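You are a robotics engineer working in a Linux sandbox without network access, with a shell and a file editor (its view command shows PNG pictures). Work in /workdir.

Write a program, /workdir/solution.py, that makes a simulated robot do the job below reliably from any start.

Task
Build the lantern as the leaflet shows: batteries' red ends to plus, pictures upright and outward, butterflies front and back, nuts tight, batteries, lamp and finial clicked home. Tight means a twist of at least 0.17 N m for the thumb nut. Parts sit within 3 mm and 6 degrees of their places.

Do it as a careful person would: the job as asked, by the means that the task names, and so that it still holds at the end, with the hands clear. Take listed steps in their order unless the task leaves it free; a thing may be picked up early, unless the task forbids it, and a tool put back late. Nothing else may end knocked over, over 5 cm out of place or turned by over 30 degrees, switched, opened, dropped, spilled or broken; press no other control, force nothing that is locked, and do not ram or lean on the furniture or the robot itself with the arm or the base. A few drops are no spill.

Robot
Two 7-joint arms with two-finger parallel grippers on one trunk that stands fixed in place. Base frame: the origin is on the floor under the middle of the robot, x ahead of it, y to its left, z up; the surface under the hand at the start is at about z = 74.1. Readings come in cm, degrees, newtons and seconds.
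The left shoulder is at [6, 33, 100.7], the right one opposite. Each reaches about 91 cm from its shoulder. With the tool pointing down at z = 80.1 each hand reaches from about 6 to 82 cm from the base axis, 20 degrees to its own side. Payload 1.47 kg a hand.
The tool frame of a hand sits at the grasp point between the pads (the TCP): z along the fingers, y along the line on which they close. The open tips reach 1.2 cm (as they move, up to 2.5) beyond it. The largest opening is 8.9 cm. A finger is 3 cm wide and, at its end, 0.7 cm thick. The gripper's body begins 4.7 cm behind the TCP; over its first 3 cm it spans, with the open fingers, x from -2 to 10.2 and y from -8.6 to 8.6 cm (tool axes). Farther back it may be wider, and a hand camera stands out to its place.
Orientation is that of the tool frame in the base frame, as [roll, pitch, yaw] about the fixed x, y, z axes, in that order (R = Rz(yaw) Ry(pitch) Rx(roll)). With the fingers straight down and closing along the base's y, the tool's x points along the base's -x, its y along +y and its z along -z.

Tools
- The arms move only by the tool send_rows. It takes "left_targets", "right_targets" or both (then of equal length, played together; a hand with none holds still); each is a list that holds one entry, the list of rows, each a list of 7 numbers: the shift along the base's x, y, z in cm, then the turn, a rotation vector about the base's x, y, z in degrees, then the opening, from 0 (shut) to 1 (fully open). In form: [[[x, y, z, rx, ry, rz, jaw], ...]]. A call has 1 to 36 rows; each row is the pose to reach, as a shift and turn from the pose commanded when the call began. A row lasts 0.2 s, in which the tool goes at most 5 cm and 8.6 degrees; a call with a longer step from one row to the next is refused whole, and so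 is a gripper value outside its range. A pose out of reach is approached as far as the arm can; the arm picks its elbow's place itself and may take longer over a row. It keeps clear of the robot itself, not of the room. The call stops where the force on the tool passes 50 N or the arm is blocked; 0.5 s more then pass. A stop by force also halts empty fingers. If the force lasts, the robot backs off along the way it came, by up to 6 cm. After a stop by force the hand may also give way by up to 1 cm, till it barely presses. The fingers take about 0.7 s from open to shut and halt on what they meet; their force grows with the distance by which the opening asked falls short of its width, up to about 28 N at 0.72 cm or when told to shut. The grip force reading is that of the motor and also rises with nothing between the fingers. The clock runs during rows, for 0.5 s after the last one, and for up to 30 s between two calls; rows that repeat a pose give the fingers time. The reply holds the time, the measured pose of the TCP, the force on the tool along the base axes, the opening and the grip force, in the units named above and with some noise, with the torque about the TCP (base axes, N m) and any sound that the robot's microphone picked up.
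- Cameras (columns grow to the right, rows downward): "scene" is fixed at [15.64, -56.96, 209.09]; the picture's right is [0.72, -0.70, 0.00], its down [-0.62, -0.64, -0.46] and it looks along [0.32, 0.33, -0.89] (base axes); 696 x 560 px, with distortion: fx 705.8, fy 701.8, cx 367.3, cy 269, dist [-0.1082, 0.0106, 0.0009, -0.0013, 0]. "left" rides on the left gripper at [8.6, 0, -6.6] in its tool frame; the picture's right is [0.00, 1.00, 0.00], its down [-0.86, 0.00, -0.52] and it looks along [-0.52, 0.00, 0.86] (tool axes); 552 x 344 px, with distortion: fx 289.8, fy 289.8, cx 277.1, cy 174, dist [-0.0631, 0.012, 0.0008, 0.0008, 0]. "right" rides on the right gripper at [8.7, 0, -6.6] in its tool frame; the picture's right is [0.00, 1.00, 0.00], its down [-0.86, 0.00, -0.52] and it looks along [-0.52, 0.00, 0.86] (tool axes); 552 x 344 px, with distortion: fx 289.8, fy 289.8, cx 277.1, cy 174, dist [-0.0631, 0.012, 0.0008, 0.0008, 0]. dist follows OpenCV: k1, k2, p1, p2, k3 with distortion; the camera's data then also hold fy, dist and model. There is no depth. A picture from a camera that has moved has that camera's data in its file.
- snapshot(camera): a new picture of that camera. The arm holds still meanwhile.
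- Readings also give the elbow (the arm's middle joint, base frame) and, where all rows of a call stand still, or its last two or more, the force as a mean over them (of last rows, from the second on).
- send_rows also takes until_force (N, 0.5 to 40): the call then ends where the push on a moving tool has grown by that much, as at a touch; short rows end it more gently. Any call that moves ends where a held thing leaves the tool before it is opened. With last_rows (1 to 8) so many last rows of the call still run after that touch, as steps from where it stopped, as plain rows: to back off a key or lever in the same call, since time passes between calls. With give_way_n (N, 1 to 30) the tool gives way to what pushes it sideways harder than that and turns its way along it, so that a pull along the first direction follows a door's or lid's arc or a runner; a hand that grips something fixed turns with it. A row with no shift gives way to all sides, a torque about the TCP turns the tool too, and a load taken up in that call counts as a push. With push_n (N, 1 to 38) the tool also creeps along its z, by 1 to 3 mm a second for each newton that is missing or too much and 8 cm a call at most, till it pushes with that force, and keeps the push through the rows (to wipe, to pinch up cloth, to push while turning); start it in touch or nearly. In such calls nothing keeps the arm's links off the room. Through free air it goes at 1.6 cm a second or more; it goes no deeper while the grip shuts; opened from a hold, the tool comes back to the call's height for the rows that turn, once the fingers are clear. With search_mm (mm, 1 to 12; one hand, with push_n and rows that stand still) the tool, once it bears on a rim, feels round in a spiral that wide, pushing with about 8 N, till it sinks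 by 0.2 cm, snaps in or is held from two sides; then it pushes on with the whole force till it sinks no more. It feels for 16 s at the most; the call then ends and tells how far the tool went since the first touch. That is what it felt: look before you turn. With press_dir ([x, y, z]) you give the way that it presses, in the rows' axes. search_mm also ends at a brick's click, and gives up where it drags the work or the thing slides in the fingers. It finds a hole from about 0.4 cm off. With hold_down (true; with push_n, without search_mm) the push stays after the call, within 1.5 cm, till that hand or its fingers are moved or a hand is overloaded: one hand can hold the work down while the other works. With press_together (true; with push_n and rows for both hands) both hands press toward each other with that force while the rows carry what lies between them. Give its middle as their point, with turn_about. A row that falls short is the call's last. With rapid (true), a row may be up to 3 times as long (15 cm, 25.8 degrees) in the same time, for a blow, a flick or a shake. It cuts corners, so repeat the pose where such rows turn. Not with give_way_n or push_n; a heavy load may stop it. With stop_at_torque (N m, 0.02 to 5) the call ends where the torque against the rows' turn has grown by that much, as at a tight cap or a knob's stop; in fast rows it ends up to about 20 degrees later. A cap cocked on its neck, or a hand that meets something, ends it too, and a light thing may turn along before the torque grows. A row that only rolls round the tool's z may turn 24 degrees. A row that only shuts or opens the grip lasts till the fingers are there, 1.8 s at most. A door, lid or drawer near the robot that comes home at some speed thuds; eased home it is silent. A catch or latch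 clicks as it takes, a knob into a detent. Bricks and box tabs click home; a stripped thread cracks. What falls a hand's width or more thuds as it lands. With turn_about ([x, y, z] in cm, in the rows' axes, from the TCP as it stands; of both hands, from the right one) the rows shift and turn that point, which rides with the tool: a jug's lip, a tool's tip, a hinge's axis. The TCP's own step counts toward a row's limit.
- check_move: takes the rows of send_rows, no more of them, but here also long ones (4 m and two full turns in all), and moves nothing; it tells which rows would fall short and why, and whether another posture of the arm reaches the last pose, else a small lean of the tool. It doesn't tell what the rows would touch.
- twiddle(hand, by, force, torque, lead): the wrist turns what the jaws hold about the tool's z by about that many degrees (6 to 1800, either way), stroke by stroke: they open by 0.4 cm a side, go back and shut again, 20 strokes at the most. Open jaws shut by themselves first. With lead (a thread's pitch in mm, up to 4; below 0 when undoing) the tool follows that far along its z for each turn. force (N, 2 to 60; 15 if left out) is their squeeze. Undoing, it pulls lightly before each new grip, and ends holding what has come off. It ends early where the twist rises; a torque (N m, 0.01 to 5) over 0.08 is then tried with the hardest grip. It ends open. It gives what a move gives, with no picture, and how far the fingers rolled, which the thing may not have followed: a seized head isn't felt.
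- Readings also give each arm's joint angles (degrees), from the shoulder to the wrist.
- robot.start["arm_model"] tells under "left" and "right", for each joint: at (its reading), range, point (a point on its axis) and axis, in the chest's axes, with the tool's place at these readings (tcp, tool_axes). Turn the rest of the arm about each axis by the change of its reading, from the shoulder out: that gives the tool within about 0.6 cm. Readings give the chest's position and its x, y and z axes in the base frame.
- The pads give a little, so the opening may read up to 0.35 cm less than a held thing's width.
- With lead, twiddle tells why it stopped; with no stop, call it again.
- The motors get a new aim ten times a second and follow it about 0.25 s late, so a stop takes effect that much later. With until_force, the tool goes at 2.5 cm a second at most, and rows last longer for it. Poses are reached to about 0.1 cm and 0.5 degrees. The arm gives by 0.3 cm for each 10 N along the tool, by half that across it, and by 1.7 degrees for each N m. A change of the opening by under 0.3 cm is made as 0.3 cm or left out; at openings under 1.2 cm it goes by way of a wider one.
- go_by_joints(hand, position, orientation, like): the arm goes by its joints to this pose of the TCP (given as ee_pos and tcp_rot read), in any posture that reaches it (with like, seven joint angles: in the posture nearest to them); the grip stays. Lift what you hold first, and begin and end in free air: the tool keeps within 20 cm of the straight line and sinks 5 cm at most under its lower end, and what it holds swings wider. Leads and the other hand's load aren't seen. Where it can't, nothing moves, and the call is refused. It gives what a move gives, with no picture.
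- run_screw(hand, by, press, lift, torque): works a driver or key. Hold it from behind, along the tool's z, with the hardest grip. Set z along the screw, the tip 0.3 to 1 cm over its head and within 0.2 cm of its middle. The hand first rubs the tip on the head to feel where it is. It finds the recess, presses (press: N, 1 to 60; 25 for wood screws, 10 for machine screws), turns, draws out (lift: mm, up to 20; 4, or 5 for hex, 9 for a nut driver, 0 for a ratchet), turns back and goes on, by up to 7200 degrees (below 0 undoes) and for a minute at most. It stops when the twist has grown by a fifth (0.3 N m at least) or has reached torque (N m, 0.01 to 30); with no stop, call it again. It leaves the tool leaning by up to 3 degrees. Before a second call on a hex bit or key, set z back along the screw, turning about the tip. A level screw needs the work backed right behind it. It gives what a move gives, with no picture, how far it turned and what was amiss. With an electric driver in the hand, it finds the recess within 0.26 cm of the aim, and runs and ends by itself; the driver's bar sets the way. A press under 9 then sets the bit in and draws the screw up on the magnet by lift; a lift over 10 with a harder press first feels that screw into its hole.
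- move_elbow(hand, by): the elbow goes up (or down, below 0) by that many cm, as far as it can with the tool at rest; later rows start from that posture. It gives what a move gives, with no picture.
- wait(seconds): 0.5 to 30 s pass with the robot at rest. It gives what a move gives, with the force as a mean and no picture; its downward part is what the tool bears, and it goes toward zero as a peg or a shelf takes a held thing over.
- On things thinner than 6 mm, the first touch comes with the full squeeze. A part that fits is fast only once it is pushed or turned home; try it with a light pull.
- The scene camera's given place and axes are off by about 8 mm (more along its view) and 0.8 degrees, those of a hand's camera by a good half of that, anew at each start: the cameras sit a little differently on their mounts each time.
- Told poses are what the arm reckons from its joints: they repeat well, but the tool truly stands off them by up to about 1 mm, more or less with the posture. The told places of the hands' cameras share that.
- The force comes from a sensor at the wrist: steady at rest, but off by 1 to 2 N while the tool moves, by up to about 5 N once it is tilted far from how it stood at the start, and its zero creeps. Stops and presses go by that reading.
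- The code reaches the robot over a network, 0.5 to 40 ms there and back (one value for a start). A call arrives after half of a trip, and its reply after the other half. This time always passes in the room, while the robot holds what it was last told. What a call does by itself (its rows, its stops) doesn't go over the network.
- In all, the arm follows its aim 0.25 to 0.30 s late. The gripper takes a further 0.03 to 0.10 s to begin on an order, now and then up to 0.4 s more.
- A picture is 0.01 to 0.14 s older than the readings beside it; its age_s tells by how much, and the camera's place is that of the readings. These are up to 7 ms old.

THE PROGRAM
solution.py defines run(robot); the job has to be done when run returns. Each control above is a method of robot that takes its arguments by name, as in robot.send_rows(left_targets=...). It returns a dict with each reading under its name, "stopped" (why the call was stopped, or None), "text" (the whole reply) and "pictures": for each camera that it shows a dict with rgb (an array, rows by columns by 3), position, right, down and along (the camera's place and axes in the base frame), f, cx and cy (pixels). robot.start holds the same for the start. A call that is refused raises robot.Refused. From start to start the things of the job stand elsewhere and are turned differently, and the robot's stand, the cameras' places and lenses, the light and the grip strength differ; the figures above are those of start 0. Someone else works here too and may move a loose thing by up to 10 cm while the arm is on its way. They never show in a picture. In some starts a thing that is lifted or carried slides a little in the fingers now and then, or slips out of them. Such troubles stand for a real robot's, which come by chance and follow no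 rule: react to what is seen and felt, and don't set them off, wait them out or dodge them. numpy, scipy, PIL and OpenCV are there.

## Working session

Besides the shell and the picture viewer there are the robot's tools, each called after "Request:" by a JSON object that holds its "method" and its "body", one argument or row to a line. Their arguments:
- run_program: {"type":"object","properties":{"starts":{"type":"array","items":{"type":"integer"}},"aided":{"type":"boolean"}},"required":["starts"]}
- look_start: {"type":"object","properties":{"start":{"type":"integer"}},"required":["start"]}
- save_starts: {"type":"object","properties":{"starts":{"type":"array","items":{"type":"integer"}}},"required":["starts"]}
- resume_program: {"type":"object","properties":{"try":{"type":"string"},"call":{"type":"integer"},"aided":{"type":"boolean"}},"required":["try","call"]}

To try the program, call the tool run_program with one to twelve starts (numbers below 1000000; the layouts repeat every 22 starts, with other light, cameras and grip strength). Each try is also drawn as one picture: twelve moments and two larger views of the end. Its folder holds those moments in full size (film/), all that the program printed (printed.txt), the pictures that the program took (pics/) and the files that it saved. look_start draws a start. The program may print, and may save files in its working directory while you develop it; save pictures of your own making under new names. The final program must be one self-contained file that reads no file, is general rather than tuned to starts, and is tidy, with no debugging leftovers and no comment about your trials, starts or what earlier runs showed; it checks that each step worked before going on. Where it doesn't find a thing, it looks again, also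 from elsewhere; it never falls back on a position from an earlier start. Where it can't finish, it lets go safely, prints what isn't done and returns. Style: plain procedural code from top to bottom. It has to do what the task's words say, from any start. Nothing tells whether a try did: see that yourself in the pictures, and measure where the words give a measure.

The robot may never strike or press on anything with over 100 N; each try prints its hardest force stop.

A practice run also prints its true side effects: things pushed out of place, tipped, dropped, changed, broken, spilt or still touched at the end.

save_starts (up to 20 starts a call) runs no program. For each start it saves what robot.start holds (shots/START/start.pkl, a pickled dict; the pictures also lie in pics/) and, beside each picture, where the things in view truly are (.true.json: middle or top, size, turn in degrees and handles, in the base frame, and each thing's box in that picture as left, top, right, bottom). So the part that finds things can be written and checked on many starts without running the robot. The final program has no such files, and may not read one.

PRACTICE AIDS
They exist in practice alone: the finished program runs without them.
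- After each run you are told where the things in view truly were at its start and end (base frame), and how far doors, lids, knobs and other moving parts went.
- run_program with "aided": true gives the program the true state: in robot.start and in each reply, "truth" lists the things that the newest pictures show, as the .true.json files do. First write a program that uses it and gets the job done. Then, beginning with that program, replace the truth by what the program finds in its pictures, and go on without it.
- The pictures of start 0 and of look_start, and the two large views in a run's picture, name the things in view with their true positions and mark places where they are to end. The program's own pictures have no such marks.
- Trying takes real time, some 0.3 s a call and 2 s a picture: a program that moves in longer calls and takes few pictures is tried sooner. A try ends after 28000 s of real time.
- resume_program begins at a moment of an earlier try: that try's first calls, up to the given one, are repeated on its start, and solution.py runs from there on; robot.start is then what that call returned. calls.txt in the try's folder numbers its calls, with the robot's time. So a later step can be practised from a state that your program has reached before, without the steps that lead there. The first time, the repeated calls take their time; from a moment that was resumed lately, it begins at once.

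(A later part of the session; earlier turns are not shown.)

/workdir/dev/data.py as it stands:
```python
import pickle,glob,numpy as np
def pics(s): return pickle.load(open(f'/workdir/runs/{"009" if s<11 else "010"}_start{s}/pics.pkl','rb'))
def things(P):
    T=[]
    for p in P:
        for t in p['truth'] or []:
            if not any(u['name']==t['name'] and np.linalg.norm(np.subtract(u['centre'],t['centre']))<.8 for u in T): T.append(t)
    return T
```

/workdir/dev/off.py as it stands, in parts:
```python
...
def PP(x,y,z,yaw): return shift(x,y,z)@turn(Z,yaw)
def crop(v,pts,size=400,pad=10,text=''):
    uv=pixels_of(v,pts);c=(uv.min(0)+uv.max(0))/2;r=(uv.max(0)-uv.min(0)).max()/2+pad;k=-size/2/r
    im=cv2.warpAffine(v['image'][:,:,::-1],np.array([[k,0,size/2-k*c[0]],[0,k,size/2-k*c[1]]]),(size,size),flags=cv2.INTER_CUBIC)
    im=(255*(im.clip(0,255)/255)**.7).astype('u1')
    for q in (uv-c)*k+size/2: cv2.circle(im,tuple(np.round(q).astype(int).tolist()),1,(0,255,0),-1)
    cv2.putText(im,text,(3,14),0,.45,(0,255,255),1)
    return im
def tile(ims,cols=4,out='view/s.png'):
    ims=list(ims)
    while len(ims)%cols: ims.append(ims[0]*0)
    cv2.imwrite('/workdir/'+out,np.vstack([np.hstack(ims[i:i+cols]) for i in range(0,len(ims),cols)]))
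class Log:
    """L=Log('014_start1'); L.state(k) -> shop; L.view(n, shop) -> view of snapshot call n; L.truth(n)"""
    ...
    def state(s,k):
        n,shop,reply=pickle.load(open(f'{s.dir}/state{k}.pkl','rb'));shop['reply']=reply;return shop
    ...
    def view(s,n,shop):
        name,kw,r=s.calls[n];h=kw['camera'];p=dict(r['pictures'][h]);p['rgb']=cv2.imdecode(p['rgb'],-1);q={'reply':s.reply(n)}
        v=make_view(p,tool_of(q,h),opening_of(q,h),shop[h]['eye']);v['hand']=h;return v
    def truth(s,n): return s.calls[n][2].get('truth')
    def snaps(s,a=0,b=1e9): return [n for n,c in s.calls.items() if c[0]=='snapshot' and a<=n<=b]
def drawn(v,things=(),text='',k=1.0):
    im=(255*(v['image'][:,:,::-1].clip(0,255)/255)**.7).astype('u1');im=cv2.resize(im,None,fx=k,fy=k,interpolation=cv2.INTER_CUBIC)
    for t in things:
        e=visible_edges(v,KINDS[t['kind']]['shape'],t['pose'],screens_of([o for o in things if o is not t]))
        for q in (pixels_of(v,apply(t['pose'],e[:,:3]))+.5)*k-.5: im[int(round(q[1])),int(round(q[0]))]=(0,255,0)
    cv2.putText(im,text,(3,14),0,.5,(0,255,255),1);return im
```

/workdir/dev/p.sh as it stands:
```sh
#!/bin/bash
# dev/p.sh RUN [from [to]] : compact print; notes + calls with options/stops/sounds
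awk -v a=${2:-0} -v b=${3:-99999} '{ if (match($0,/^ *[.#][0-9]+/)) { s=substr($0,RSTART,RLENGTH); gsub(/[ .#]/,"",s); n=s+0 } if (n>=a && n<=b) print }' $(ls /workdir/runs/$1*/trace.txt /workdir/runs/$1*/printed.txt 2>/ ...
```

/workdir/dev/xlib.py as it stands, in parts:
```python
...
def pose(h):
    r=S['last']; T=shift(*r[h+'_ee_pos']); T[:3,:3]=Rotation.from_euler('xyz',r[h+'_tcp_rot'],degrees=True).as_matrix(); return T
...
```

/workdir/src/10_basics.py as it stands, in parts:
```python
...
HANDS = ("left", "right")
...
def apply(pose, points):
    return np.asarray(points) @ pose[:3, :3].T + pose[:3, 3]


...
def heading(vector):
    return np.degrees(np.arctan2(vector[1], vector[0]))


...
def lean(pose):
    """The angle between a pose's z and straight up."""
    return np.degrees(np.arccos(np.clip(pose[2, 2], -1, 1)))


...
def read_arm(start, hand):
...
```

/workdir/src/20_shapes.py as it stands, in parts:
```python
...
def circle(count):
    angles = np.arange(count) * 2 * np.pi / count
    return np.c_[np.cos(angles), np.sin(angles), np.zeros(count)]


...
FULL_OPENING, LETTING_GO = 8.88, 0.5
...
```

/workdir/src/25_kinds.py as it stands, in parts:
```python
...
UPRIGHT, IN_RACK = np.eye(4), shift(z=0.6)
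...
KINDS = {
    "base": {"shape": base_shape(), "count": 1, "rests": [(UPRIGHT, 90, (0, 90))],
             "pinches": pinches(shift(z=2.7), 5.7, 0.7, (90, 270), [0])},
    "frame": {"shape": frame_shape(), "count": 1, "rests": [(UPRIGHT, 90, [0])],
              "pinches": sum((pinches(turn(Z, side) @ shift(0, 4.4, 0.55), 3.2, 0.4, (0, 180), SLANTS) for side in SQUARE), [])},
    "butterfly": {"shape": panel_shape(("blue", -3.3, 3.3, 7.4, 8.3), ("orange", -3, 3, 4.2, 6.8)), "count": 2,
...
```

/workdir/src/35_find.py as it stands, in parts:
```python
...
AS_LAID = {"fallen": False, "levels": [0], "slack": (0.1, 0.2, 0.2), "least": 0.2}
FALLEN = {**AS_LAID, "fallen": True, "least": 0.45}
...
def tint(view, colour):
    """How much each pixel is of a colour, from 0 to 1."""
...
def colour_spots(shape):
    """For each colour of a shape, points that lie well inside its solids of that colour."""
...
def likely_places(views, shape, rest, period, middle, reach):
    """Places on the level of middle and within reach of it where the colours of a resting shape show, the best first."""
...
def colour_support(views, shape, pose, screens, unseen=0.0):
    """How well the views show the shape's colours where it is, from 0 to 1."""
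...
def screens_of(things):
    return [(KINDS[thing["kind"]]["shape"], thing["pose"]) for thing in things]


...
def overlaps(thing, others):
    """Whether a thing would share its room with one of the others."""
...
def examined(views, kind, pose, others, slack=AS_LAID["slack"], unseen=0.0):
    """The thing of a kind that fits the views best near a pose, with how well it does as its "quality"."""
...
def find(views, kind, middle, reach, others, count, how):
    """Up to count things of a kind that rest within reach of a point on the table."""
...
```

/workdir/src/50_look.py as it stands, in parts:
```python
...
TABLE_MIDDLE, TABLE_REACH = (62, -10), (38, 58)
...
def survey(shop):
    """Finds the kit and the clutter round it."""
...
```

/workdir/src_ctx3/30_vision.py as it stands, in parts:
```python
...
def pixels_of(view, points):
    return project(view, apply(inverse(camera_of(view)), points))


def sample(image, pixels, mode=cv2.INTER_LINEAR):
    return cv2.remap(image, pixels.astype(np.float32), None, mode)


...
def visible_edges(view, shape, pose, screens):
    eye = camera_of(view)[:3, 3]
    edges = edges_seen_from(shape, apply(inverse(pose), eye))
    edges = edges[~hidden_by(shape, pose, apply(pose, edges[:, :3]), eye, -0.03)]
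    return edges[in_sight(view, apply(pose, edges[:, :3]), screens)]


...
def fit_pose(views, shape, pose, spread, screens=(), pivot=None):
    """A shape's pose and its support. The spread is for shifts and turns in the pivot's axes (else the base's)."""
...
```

View /workdir/view/s.png

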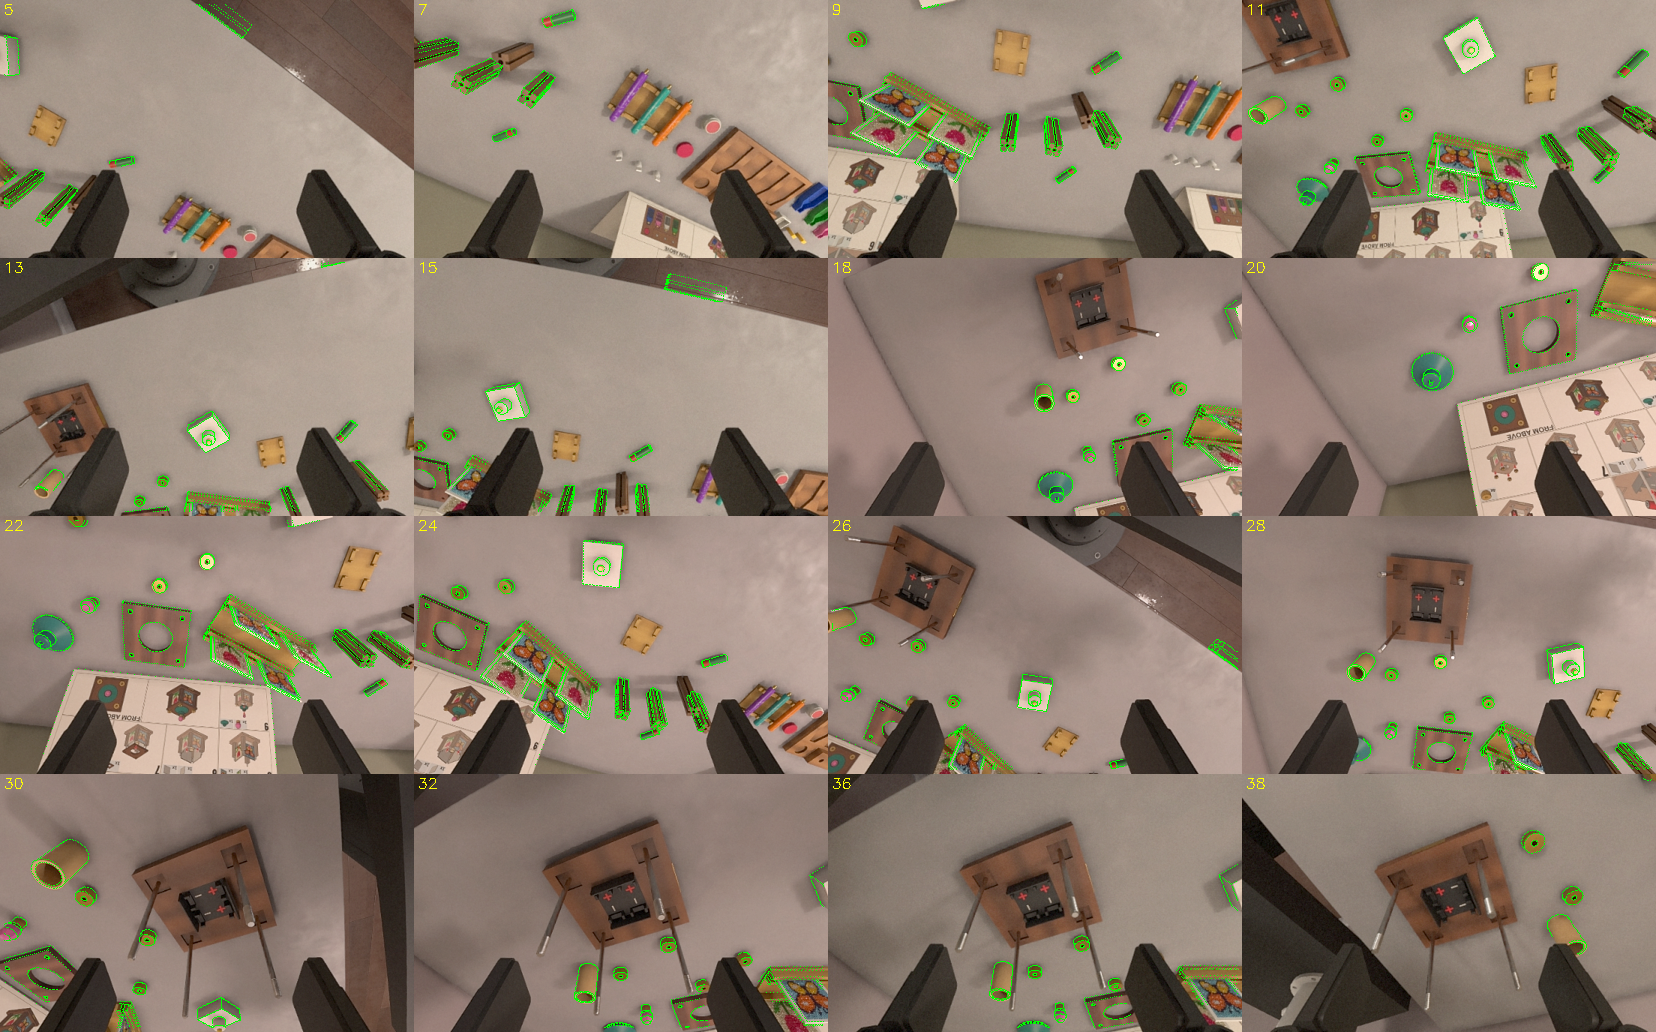

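```bash
cd /workdir && cat > dev/t.py <<'E'
exec(open('/workdir/dev/off.py').read())
L=Log('018_start8');sh=L.state(0)
V=[L.view(n,sh) for n in L.snaps(0,28)]
base=find(V,'base',np.r_[TABLE_MIDDLE,sh['table']],TABLE_REACH,[],1,AS_LAID)
others=base+[t for t in sh['things'] if t['kind'] in ('frame','butterfly','tulip','rack','roof','lamp','shade')]
shape=KINDS['post']['shape']
for p in likely_places(V,shape,UPRIGHT,0,np.r_[TABLE_MIDDLE,sh['table']],TABLE_REACH)[:40]:
    print(p[:2,3],overlaps({'kind':'post','pose':p},others),round(colour_support(V,shape,p,screens_of(others)),2),end=' | ')
E
python dev/t.py | cut -c1-1500;  PAT=. W=240 dev/p.sh 018_start5 700 716
```

```text
[74.4 18.4] False 0.97 | [72.4 27.6] False 0.97 | [74.4 10.8] False 0.94 | [ 42.8 -21.6] False 0.95 | [ 42.8 -29.2] False 0.8 | [68.4 22.4] False 0.94 | [ 33.2 -20.4] False 0.94 | [ 42.8 -26.8] False 0.91 | [ 33.2 -26.8] False 0.93 | [ 74.4 -22.4] False 0.7 | [ 84.  -33.2] False 0.7 | [ 36.8 -20.4] False 0.81 | [ 82.4 -38.4] False 0.73 | [ 38.  -28.8] False 0.77 | [ 66.4 -26.8] False 0.93 | [ 84.8 -21.2] False 0.66 | [27.6 27.2] False 0.75 | [ 72.8 -28.4] False 0.79 | [25.6 25.2] False 0.8 | [ 66.4 -22.8] False 0.73 | [26.8 23.2] False 0.66 | [ 86.4 -18.8] False 0.55 | [ 48.8 -38. ] True 0.66 | [66.8 47.2] False 0.59 | [80.4 -4. ] False 0.0 | [25.6 46.8] False 0.49 | [30.4 31.2] False 0.58 | [24.4 44.4] False 0.55 | [70.  47.2] False 0.53 | [82.4 -1.2] False 0.0 | [ 96.4 -42. ] False 0.41 | [25.2 -1.6] False 0.47 | [24.4 -7.6] False 0.38 | [25.2 40.4] False 0.66 | [24.8 -4.4] False 0.45 | [72.  -3.2] False 0.45 | [29.6 34.8] False 0.51 | [70.  -6.8] True 0.25 | [26.8 32.8] False 0.37 | [69.6 43.2] False 0.42 | 
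   .700 send r  [52.53 -9.6 95.94] F [-0.5 0.4 -0.1] T [-0.04 -0.05 0.03] o 3.48
#701 t1286 lantern 0.54 [0.01 0 -0.02 0 0 -0.02]
#701 t1286 seated roof 0.72 [0.03 0.1 -0.01 -0.05 0.25 0]
#701 t1286 === STEP 18.0 finial cpu 70.9
#701 t1286 take finial right 15.32 tilt 5.78 6.0 2.3 [58.68 -33.1 74.7]
   .702 go_b r  [59.47 -34.21 93.78] F [-0.2 0.3 -0.1] T [-0.05 0 0.02] o 3.48
   .703 send r  [59.44 -34.59 83.56] F [0.2 0.5 -0.2] T [-0.07 0.06 0.01] o 3.48
   .704 send r  [59.44 -34.6 83.55] F [-0.1 0.4 -0.1] T [-0.05 0.02 0.01] o 3.89
   .706 send r  [59.46 -34.51 79.84] F [-0.4 0.4 0] T [-0.06 -0.03 0.02] o 3.89
#707 t1301 near finial 0.45 0.35 [0.07 -0.09 0 0 0.0 0.18]
   .708 send r {'until_force': 6} [59.57 -34.75 76.62] F [-0.2 0.3 0] T [-0.04 0.01 0.02] o 3.89
   .709 send r  [59.56 -34.76 76.61] F [-0.1 0.3 -0.1] T [-0.05 0.03 0.02] o 2.35
   .710 send r  [59.6 -34.72 79.58] F [-0.3 0.3 -0.4] T [-0.04 -0.02 0.02] o 2.35
   .711 send r  [59.54 -34.81 98.8] F [0.4 0.3 -0.8] T [-0.04 0.09 0.02] o 2.35
   .712 go_b r  [55.12 -16.7 99.09] F [-1.3 4.1 0.1] T [-0.39 -0.11 -0.01] o 0 heard: thud, thud stopped (right hand): the held thing left the tool
#712 t1310 TROUBLE the hand was stopped on its way across
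   .713 send r  [55.14 -16.8 99.01] F [0 0.3 -0.3] T [-0.03 0.03 0.01] o 2.81
   .714 send r  [55.31 -17.59 101.96] F [0 0.6 0] T [-0.09 0.04 0.01] o 2.81
   .715 go_b r  [63.05 -16.74 96.03] F [0.2 0.4 -0.2] T [-0.04 0.06 0.03] o 2.81
   .716 send r  [63.08 -16.72 95.93] F [0 0.1 -0.1] T [0 0.02 0.03] o 8.88
```

```bash
cd /workdir && cat > dev/t.py <<'E'
exec(open('/workdir/dev/off.py').read())
L=Log('018_start8');sh=L.state(0)
V=[L.view(n,sh) for n in L.snaps(0,28)]
others=[t for t in sh['things'] if t['kind'] in ('frame','butterfly','tulip','rack','roof','lamp','shade')]
for tw in (0,30,60):
    t=examined(V,'post',PP(68.4,22.4,sh['table'],tw),others);print(t['pose'][:3,3],heading(t['pose'][:3,0]),t['quality'])
posts=[t for t in sh['things'] if t['kind']=='post']
for tw in (0,30,60):
    t=examined(V,'post',PP(68.4,22.4,sh['table'],tw),others+posts);print(t['pose'][:3,3],heading(t['pose'][:3,0]),t['quality'])
L=Log('018_start5');sh=L.state(18)
ns=L.snaps(713,721);V=[L.view(n,sh) for n in ns]
tr=[t for n in ns for t in L.truth(n) if 'finial' in t['name']];print(tr[:1])
others=[t for t in sh['things'] if t['kind']!='finial']
for t in find(V,'finial',np.r_[55,-17,sh['table']],(18,18),others,3,{**FALLEN,'least':0}): print(t['pose'][:3,3],lean(t['pose']),t['quality'])
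c=np.array([62.7,-24.8,75])
tile([drawn(v,[],str(n),0.72) [:248,:397] for n,v in zip(ns,V)]+[cv2.resize(crop(v,c+3*circle(4)),(397,397))[75:323] for v in V],3)
E
python dev/t.py | cut -c1-500
```

```text
[68.96 22.65 73.85] 18.127916829818073 0.533196522454244
[68.96 22.65 73.85] 18.14505467639451 0.5329962814836058
[68.38 22.64 73.99] 56.359960965801754 0.274345777901706
[68.96 22.65 73.85] 18.127916829818073 0.533196522454244
[68.96 22.65 73.85] 18.14505467639451 0.5329962814836058
[68.38 22.64 73.99] 56.359960965801754 0.274345777901706
[]
[ 64.24 -24.2   74.8 ] 83.4394225025908 0.2783531242487586
```

View /workdir/view/s.png

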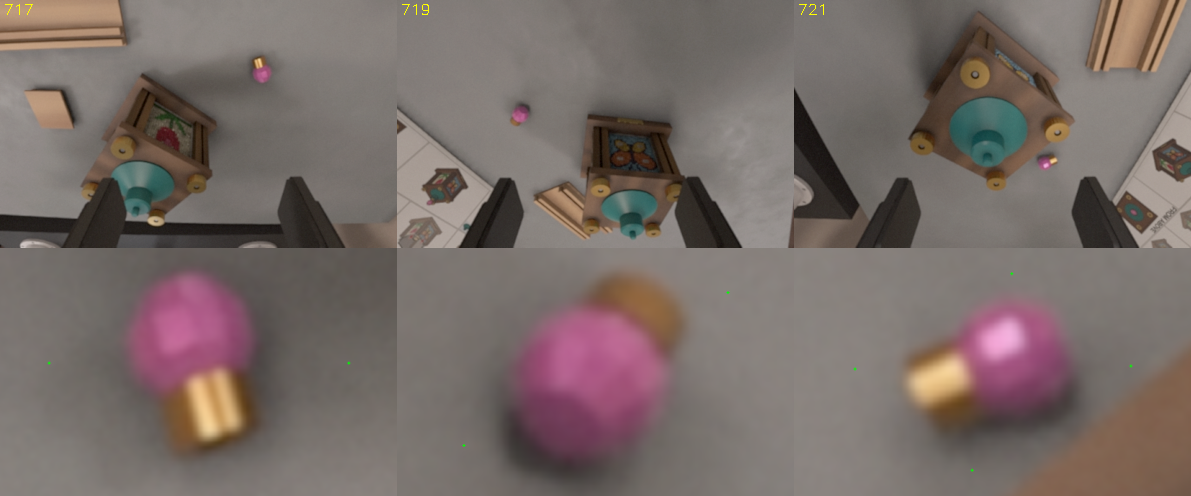

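```bash
cd /workdir && cat >> dev/off.py <<'E'
class Replay:
    """Fake robot that answers with the logged replies from call n on."""
    class Refused(Exception): pass
    def __init__(s,L,n=0): s.L=L;s.n=n;s.start=L.start
    def __getattr__(s,name):
        def call(**kw):
            s.n+=1;nm,k,r=s.L.calls[s.n];assert nm==name,(s.n,nm,name)
            return {**r,'pictures':{c:{**p,'rgb':cv2.imdecode(p['rgb'],-1)} for c,p in r['pictures'].items()}}
        return call
def note(*a): print('note',*[np.round(x,2) if isinstance(x,(np.ndarray,float)) else x for x in a])
def new_shop(robot):
    shop={"robot":robot,"reply":robot.start,"table":74.1,"things":[],"clutter":np.zeros((0,3)),"failed":[],"in doubt":None,"clicked":False}
    for hand in HANDS:
        shop[hand]={**read_arm(robot.start,hand),"jaw":FULL_OPENING,"load":None,"parked":False,"eye":{"mount":np.eye(4),"table":np.ones(3,np.float32)}}
        shop["reply"]=robot.move_elbow(hand=hand,by=12)
    return shop
E
cat > dev/t.py <<'E'
exec(open('/workdir/dev/off.py').read())
L=Log('018_start8');sh=new_shop(Replay(L))
ex=examined
def examined(views,kind,pose,*a,**k):
    t=ex(views,kind,pose,*a,**k)
    if kind=='post' and abs(heading(pose[:3,0]))<1 and lean(pose)<1: print(pose[:2,3],round(t['quality'],2),end='|')
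    return t
survey(sh)
L=Log('018_start5');sh=L.state(18)
ns=L.snaps(713,721);V=[L.view(n,sh) for n in ns]
others=[t for t in sh['things'] if t['kind']!='finial']
t=find(V,'finial',np.r_[55,-17,sh['table']],(18,18),others,3,{**FALLEN,'least':0})[0]
S=KINDS['finial']['shape']
print(colour_support(V,S,t['pose'],[]),fit_pose(V,S,t['pose'],[.1,.1,.1,1,1,1])[1])
for c,sp in colour_spots(S).items():
    for v in V:
        px=pixels_of(v,apply(t['pose'],sp))[None]
        print(c,sample(tint(v,c),px).mean()/255,np.percentile(cv2.cvtColor(sample(v['image'],px)/v['table'],cv2.COLOR_RGB2HSV)[0],[20,50,80],axis=0).T.ravel())
tile([crop(v,apply(t['pose'],visible_edges(v,S,t['pose'],[])[:,:3]),300,6) for v in V],3)
E
python dev/t.py | cut -c1-500; grep -A12 'def finial_shape' src/20_shapes.py
```

```text
[72.  27.2] 0.46|[74.4 18.4] 0.53|[74.4 10.8] 0.58|[ 42.8 -21.6] 0.08|[ 33.2 -20. ] 0.11|[ 42.4 -29.2] 0.05|[ 42.8 -26.8] 0.01|[ 33.2 -26.8] 0.1|[ 36.8 -20.4] 0.1|[ 74.4 -22. ] -0.03|note found [('bas', 0.38), ('tul', 0.31), ('rac', 0.23), ('pos', 0.25)] 22
0.9189906897256088 0.3037070255792952
brass 1.0 [34.47 37.67 38.7   0.49  0.53  0.62  1.39  1.87  2.19]
brass 0.09542483660130718 [ 23.16 321.4  328.75   0.46   0.5    0.54   1.2    1.54   1.69]
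brass 0.9508169934640524 [32.99 36.65 40.68  0.42  0.48  0.65  1.19  2.13  2.36]
pink 0.9516666666666667 [319.08 321.07 323.73   0.52   0.55   0.57   1.43   1.55   1.66]
pink 1.0 [319.12 320.37 323.02   0.53   0.55   0.57   0.88   1.35   1.6 ]
pink 0.8937254901960785 [313.42 317.02 319.06   0.44   0.52   0.56   1.18   1.45   2.04]
def finial_shape():
    return join(lathe("brass", [(0.89, 0), (0.89, 1.2)]), ring(0.35, 0),
                lathe("pink", [(0.8, 1.2), (1.17, 1.69), (1.17, 2.51), (0.69, 3.25)], rings=[1, 2, 3]))


def rack_shape():
    rails = [block("wood", -10, 10, row + side * 0.28, row + side * 1.04, 0.6, 2) for row in (-3.3, 3.3) for side in (-1, 1)]
    return join(block("wood", -10, 10, -4.7, 4.7, 0, 0.6), *rails)


def leaflet_shape():
    """The sheet with its white margins. The room behind it counts as taken, so that no part is seen in its print."""
    margins = [bulk("paper", x0, x1, 0, 0.1, 0, z1) for x0, x1, z1 in ((-21, 21, 1.5), (-21, -19.5, 9), (19.5, 21, 9))]
```

View /workdir/view/s.png

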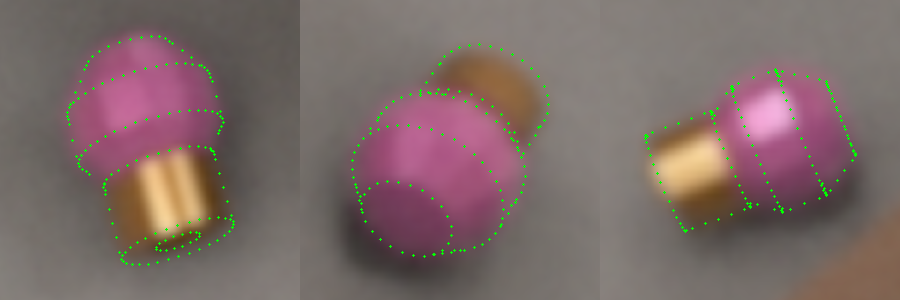

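```bash
cd /workdir && W=170 dev/p.sh 018_start5 168 262 | head -60; echo; W=170 dev/p.sh 018_start14 400 426
```

```text
   .170 send l {'until_force': 5} [54.16 -9.61 80.27] F [0.4 -0.1 0.3] T [0 0.05 0.01] o 0 STOP
   .171 send l {'push_n': 38, 'press_dir': [0, 0, -1]} [54.3 -9.74 79.78] F [-12.5 11.2 34.3] T [0.34 0.43 0.02] o 0 heard: snap
#171 t279 pressed battery 0.12
#172 t280 TROUBLE the lantern is out of sight
#174 t282 lantern 0.64 [0.08 0.03 0.03 0 0 0.24]
#174 t282 seated battery 0.8 [-0.04 0.07 0.08 -0.12 -0.28 -0.13]
#174 t282 === STEP 2.0 lamp cpu 43.45
#174 t282 take lamp right 3.47 tilt 0.46 0 2.4 [46.5 -45.81 73.81]
#180 t294 near lamp 0.65 0.7 [0 0.02 -0.02 0 0 0.15]
#187 t305 load lamp 0.54 [-0.1 0 0.01 0.06 0.35 -0.32]
#187 t305 lantern 0.51 [-0.07 0.02 0.05 0 0.0 -0.14]
#189 t307 load lamp 0.61 [-0.02 -0.01 -0.03 -0.02 0.32 0.18]
#189 t307 lantern 0.62 [0.02 -0.04 -0.02 0 0 -0.04]
   .191 send r {'until_force': 6} [53.7 -10.82 81.95] F [-0.4 0 -0.1] T [0 0.0 0.01] o 2.4 STOP
#191 t310 touch lamp 1.44
   .192 send r {'push_n': 8, 'press_dir': [0, 0, -1], 'search_mm': 3} [53.53 -10.48 80.63] F [-7.6 -1.5 8.3] T [0.04 0.16 0.05] o 2.4 the right tool went since the first 
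#192 t327 in lamp 0.12
   .193 send r {'push_n': 12, 'press_dir': [0, 0, -1]} [53.54 -10.48 80.62] F [-9.0 -2.2 11.8] T [0.03 0.23 0.08] o 2.4
#193 t329 pushed lamp 12.0 0.11
   .194 send r {'push_n': 22, 'press_dir': [0, 0, -1]} [53.56 -10.47 80.6] F [-13.3 -4.2 21.3] T [-0.09 0.39 0.1] o 2.4
#194 t330 pushed lamp 22.0 0.09
   .195 send r {'push_n': 30, 'press_dir': [0, 0, -1]} [53.58 -10.47 80.47] F [-17.6 -5.9 29.1] T [-0.13 0.41 0.04] o 2.4 heard: snap
#195 t332 pushed lamp 30.0 -0.04
#198 t335 lantern 0.65 [-0.23 0.26 0.03 0 0.0 -0.4]
#198 t335 seated lamp 0.74 [0 -0.03 0.07 -0.1 -0.13 -0.19]
#198 t335 === STEP 3.0 shade cpu 44.06
#198 t335 take shade right 2.66 tilt 0 0.0 3.2 [38.0 0 73.8]
#205 t346 near shade 0.86 0.81 [0.02 0.01 0 0 0 -0.04]
#211 t354 load shade 0.58 [-0.04 -0.01 -0.05 -0.03 -0.25 0]
#211 t354 lantern 0.64 [0.03 0 0.02 0 0.0 0]
#213 t356 load shade 0.51 [0.05 -0.01 -0.05 0.05 0.48 0.01]
#213 t356 lantern 0.66 [-0.05 0.05 -0.02 0 0 -0.01]
   .216 send r {'until_force': 5} [53.55 -10.45 83.34] F [-0.3 -0.2 0.9] T [-0.02 -0.05 0.01] o 3.17 STOP
#216 t361 touch shade -0.08
#216 t361 in shade -0.08
#219 t364 lantern 0.67 [0.03 0 -0.04 0 0 -0.04]
#219 t364 seated shade 0.82 [-0.01 0.03 0.02 -0.22 -0.08 -0.04]
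#219 t364 === STEP 4.0 post cpu 44.57
#219 t364 take post right 2.65 tilt 0.05 0 2.2 [50.27 9.19 73.85]
#226 t370 near post 0.85 0.84 [-0.05 0.02 -0.01 0 0 0.04]
#233 t381 load post 0.56 [0.04 0 0.11 0.53 -0.87 0.02]
#233 t381 lantern 0.66 [0.06 0.05 -0.03 0 0 0.01]
   .235 send r {'until_force': 6} [47.54 -12.79 86.12] F [-0.4 -0.2 0.8] T [0 -0.03 0] o 2.21 STOP
#235 t389 touch post 1.63
   .236 send r {'push_n': 8, 'press_dir': [0, 0, -1], 'search_mm': 3} [47.24 -12.45 86.07] F [1.6 -3.8 9.8] T [-0.15 0 -0.01] o 2.21 the right tool went since the first t
#236 t406 in post 1.58
#238 t409 load post 0.56 [0.04 -0.03 0.01 -0.51 0.52 0.15]
#238 t409 lantern 0.67 [-0.58 -0.02 -0.06 0 0 -2.24]
   .240 send r {'until_force': 6} [46.88 -12.31 86.02] F [-0.1 0.2 0.1] T [-0.03 -0.03 0.01] o 2.21 STOP
#240 t417 touch post 1.54
   .241 send r {'push_n': 8, 'press_dir': [0, 0, -1], 'search_mm': 3} [47.02 -12.26 85.97] F [-1.3 -1.4 7.1] T [-0.05 0.18 0.03] o 2.21 the right tool went since the firs
#241 t434 in post 1.49
#243 t438 load post 0.58 [-0.02 0.02 0.17 -0.37 -1.04 -0.86]
#243 t438 lantern 0.67 [0.11 0.02 -0.04 0 0 -0.64]
   .245 send r {'until_force': 6} [47.11 -12.31 85.96] F [-0.1 0 0.1] T [-0.01 0.01 0.01] o 2.21 STOP
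#245 t446 touch post 1.65
   .246 send r {'push_n': 8, 'press_dir': [0, 0, -1], 'search_mm': 3} [47.24 -11.99 85.84] F [-2.3 -2.4 5.0] T [-0.08 0.05 -0.01] o 2.21 the right tool went since the fir
#246 t463 in post 1.53
#248 t466 load post 0.57 [0.01 -0.03 0.13 -0.01 -0.67 0.51]
#248 t466 lantern 0.66 [-0.03 0.3 -0.04 0 0 -0.75]

#402 t595 lantern 0.51 [0.01 -0.12 -0.07 0 0.0 -1.09]
#402 t595 seated nut 0.58 [0.02 -0.01 -0.36 -0.01 -0.11 0]
#409 t606 lantern 0.43 [0.01 0.04 -0.09 0 0.0 0.05]
#409 t606 seated nut 0.44 [0 -0.03 -0.43 -0.18 0.2 0]
#409 t606 TROUBLE the nut does not sit in its place
#410 t606 lantern 0.5 [-0.05 0 0.01 0 0.0 -0.02]
#410 t606 seated nut 0.47 [-0.02 -0.03 -0.46 0.01 -0.06 0]
#416 t616 lantern 0.45 [0.03 -0.02 -0.1 0 0.0 -0.08]
#416 t616 seated nut 0.43 [-0.01 -0.02 -0.41 0.35 0.44 0]
#416 t616 TROUBLE the nut does not sit in its place
#417 t616 lantern 0.45 [0.01 -0.02 -0.09 0 0.0 0.32]
#417 t616 seated nut 0.44 [-0.03 0 -0.28 -0.05 0.07 0]
#417 t616 === STEP 14.0 nut cpu 32.42
#417 t616 take nut right 3.96 tilt 0.12 0 2.24 [48.6 -36.58 72.92]
#422 t623 near nut 0.82 0.76 [0.03 -0.09 0.01 0 0 0]
```

```bash
cd /workdir && cat > dev/t.py <<'E'
exec(open('/workdir/dev/off.py').read())
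L=Log('018_start5');sh=L.state(4)
ims=[drawn(L.view(n,sh),[],'5:'+str(n)) for n in (233,238,243)]
L=Log('018_start14');sh=L.state(13)
print(L.snaps(336,417))
ns=L.snaps(342,360)
ims+=[drawn(L.view(n,sh),[],'14:'+str(n)) for n in (ns[-2],ns[-1],409)]
for n in (ns[-1],409): print([t for t in L.truth(n) if 'nut' in t['name']][:2])
tile(ims,3)
E
python dev/t.py | cut -c1-500;  W=170 PAT=. dev/p.sh 018_start14 339 342;W=170 dev/p.sh 018_start14 343 368;  W=170 dev/p.sh 018_start5 262 300
```

```text
[337, 346, 348, 350, 353, 355, 361, 363, 402, 405, 407, 409, 410, 412, 414, 416, 417]
[{'name': 'thumb nut', 'centre': [66.6, -24.8, 73.8], 'size': [2.3, 2.3, 1.4], 'yaw': -88.0, 'tilt': 0, 'foot_top_z': [73.1, 74.5]}, {'name': 'thumb nut', 'centre': [49.7, -32.7, 73.8], 'size': [2.3, 2.3, 1.4], 'yaw': 63.0, 'tilt': 180, 'foot_top_z': [73.1, 74.5]}]
[{'name': 'thumb nut', 'centre': [66.6, -24.8, 73.8], 'size': [2.3, 2.3, 1.4], 'yaw': -88.0, 'tilt': 0, 'foot_top_z': [73.1, 74.5]}]
   .339 send r  [52.75 -28.38 75.87] F [0 -0.2 0.1] T [0 0.04 0.01] o 2.29
   .340 send r  [52.73 -28.35 78.85] F [0.1 -0.5 -0.7] T [0.06 0.03 0.02] o 2.29
   .341 send r  [52.77 -28.32 83.07] F [0.2 -0.2 -0.3] T [0.03 0.03 0.01] o 0 stopped in row 3 (right hand): the held thing left the tool
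#341 t477 TROUBLE the hand was stopped on its way up
   .342 send r  [52.78 -28.32 83.07] F [0.2 -0.3 -0.3] T [0.04 0.03 0.01] o 2.81
#350 t488 searched nut [49.72 -32.73 72.63 0.06 0.5] [48.6 -36.58 72.92 0.12 0.52] [58.1 -31.47 73.1 0.15 0.58] [66.79 -24.73 72.82 0.04 0.5]
#350 t488 take nut right 4.46 tilt 0.06 0 2.24 [49.72 -32.73 72.63]
#355 t495 near nut 0.68 0.54 [0.02 0.03 0 0 0 0]
#361 t502 load nut 0.42 [0.01 -0.02 -0.03 0.01 -0.27 0]
#361 t502 load nut 0.44 [0.13 -0.02 -0.18 0.01 -0.03 0]
#361 t502 lantern 0.39 [-0.01 0.05 -0.05 0 0.0 -0.13]
#363 t503 load nut 0.31 [0.03 0.02 -0.1 -0.01 0.15 0.01]
#363 t503 load nut 0.32 [0.16 0.02 -0.24 -0.03 0.66 0.01]
#363 t503 lantern 0.42 [-0.02 -0.04 0.09 0 0.0 -0.79]
   .366 send r {'until_force': 5} [58.42 -6.6 87.87] F [0.8 -0.3 0] T [0.08 0.02 0] o 2.23 STOP
#366 t507 touch nut 0.16
#366 t507 in nut 0.16
#262 t540 TROUBLE the post did not go in
#266 t546 load post 0.55 [0.02 -0.01 0.13 -0.02 -0.09 0.34]
   .268 send r {'until_force': 6} [50.18 9.17 84.25] F [0.2 0.1 -0.3] T [0.01 0.02 0] o 2.21 STOP
#268 t548 set down 1.86
#270 t550 take post right 2.63 tilt 0.01 0 2.2 [50.19 9.19 73.72]
#275 t554 near post 0.85 0.87 [-0.01 0.07 0.02 0 0 0.28]
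#282 t566 load post 0.82 [-0.03 -0.02 0.05 0.23 0.65 0]
#282 t566 lantern 0.69 [-0.43 0.09 -0.05 0 0 -1.13]
   .285 send r {'until_force': 5} [46.44 -11.17 84.35] F [0.1 -0.1 0.2] T [-0.02 0.06 0] o 2.21 STOP
#285 t576 touch post -0.19
#285 t576 in post -0.19
#288 t579 lantern 0.69 [0.01 0 -0.06 0 0 -0.25]
#288 t579 seated post 0.77 [0.01 0 -0.16 0.05 0.25 0.44]
#288 t579 === STEP 5.0 post cpu 45.91
#288 t579 take post left 4.64 tilt 9.94 10.0 2.2 [61.47 13.09 73.97]
#295 t587 near post 0.8 0.9 [0.05 0.01 0 0 0 0.02]
```

View /workdir/view/s.png

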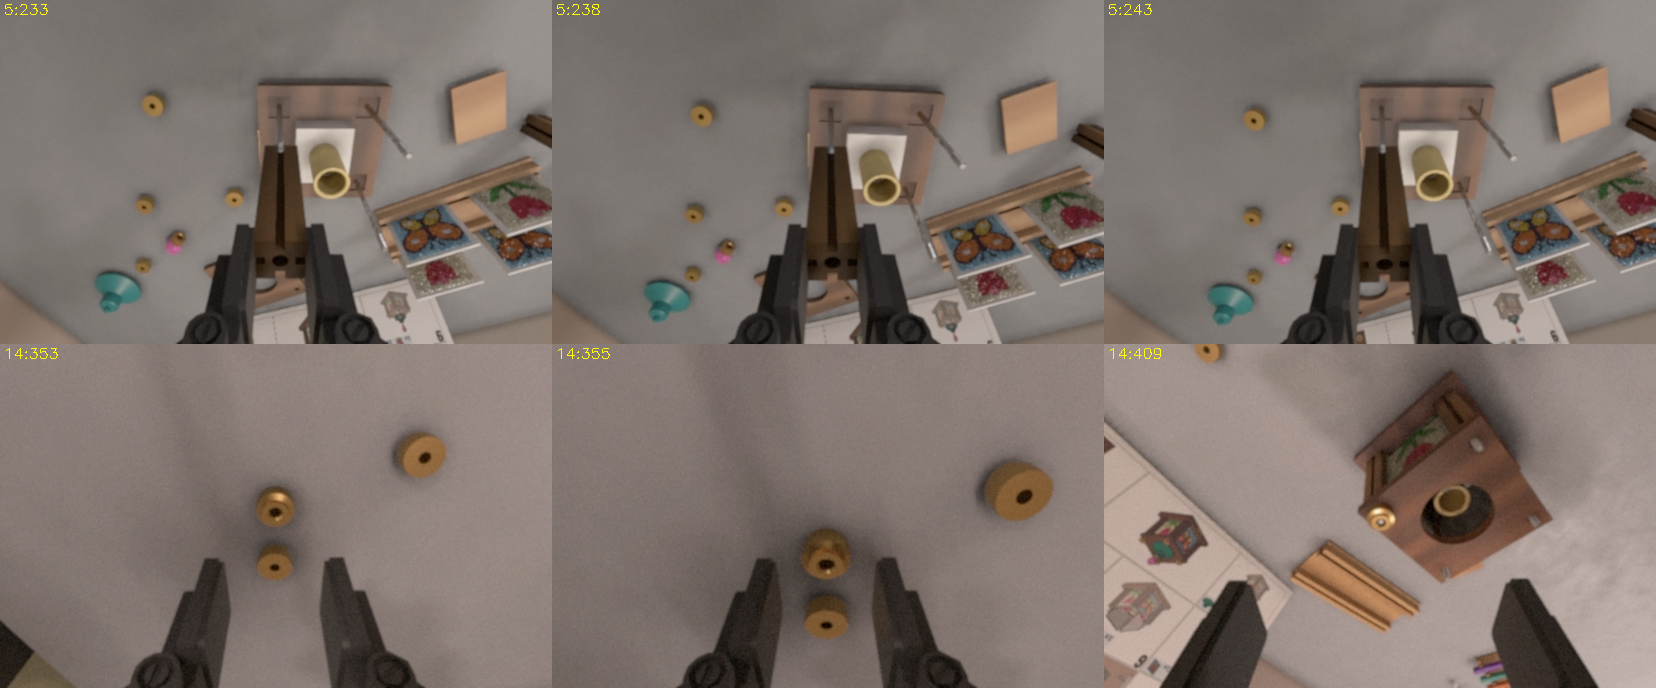

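```bash
cd /workdir
cat > dev/t.py <<'E'
exec(open('/workdir/dev/off.py').read())
L=Log('018_start12');sh=L.state(8)
ns=L.snaps(225,290);print(ns)
tile([drawn(L.view(n,sh),[],str(n),0.75) for n in ns[2:5]+ns[-3:]],3)
E
python dev/t.py | cut -c1-500;  W=170 PAT=. dev/p.sh 018_start12 232 237;W=170 dev/p.sh 018_start12 238 290
```

```text
[229, 231, 241, 243, 245, 248, 250, 258, 260, 265, 268, 270, 277, 279, 284, 287, 289]
   .232 send r {'until_force': 6} [77.77 -13.5 83.2] F [0.6 0.6 0.2] T [-0.1 0.11 -0.03] o 8.88
   .233 send r  [77.78 -13.49 83.22] F [0.4 0.6 2.6] T [-0.17 0.13 -0.04] o 7.84
   .234 send r  [77.68 -13.41 86.13] F [0.9 0.5 -0.5] T [-0.09 0.16 -0.05] o 7.84
   .235 send r  [74.79 -14.32 98.23] F [0.8 0.8 -0.8] T [-0.12 0.12 -0.04] o 7.84
   .236 go_b r  [65.85 -23.34 99.27] F [0.4 1.9 0] T [-0.25 0.09 -0.05] o 1.92 heard: thud stopped (right hand): the held thing left the tool
#236 t391 TROUBLE the hand was stopped on its way across
   .237 send r  [66.01 -23.49 99.42] F [0.6 0.6 0.2] T [-0.09 0.1 -0.01] o 8.36
#245 t406 searched butterfly [74.43 -33.81 74.57 89.83 0.8] [86.4 -4.22 73.92 0.75 0.24]
#245 t406 take butterfly right 13.27 tilt 45.53 45.0 7.8 [86.4 -4.22 73.92]
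#250 t415 near butterfly 0.56 0.87 [0.07 0.25 0 0 0 -0.04]
#258 t430 load butterfly 0.91 [-0.03 -0.04 -0.05 -0.15 1.17 -0.36]
#258 t430 lantern 0.6 [-0.06 -0.06 -0.06 0 0 -0.05]
#260 t432 load butterfly 0.84 [-0.01 -0.02 0.04 -0.04 -0.02 0.11]
#260 t432 lantern 0.59 [-0.01 0 -0.06 0 0 0.03]
#262 t436 in butterfly 4.74
#265 t438 lantern 0.57 [0.02 0 -0.05 0 0 0.1]
#265 t438 seated butterfly 0.93 [0.01 -0.03 0.02 0.45 0.15 0.24]
#265 t438 === STEP 9.0 tulip cpu 32.17
#265 t438 take tulip right 9.07 tilt 27.46 28.0 7.8 [79.66 -3.02 73.99]
#270 t443 near tulip 0.51 0.48 [-0.01 0.02 0.01 0 0 -0.36]
#277 t453 load tulip 0.59 [-0.01 0.03 -0.02 0.44 -2.94 0.02]
#277 t453 lantern 0.59 [-0.1 0.01 -0.08 0 0.0 -0.47]
#279 t454 load tulip 0.57 [-0.01 -0.02 0.01 -0.04 -0.17 -0.06]
#279 t454 lantern 0.6 [-0.03 -0.03 -0.11 0 0.0 0.09]
#281 t459 in tulip 4.41
#284 t461 lantern 0.51 [0.18 0 0.0 0 0.0 0.33]
#284 t461 seated tulip 0.66 [0.13 -0.21 -0.1 2.26 -0.51 -0.03]
#284 t461 === STEP 10.0 butterfly cpu 32.65
#284 t461 TROUBLE the butterfly cannot be reached
#289 t479 searched butterfly [74.47 -33.85 74.7 91.1 0.88]
#289 t479 TROUBLE the butterfly cannot be reached
```

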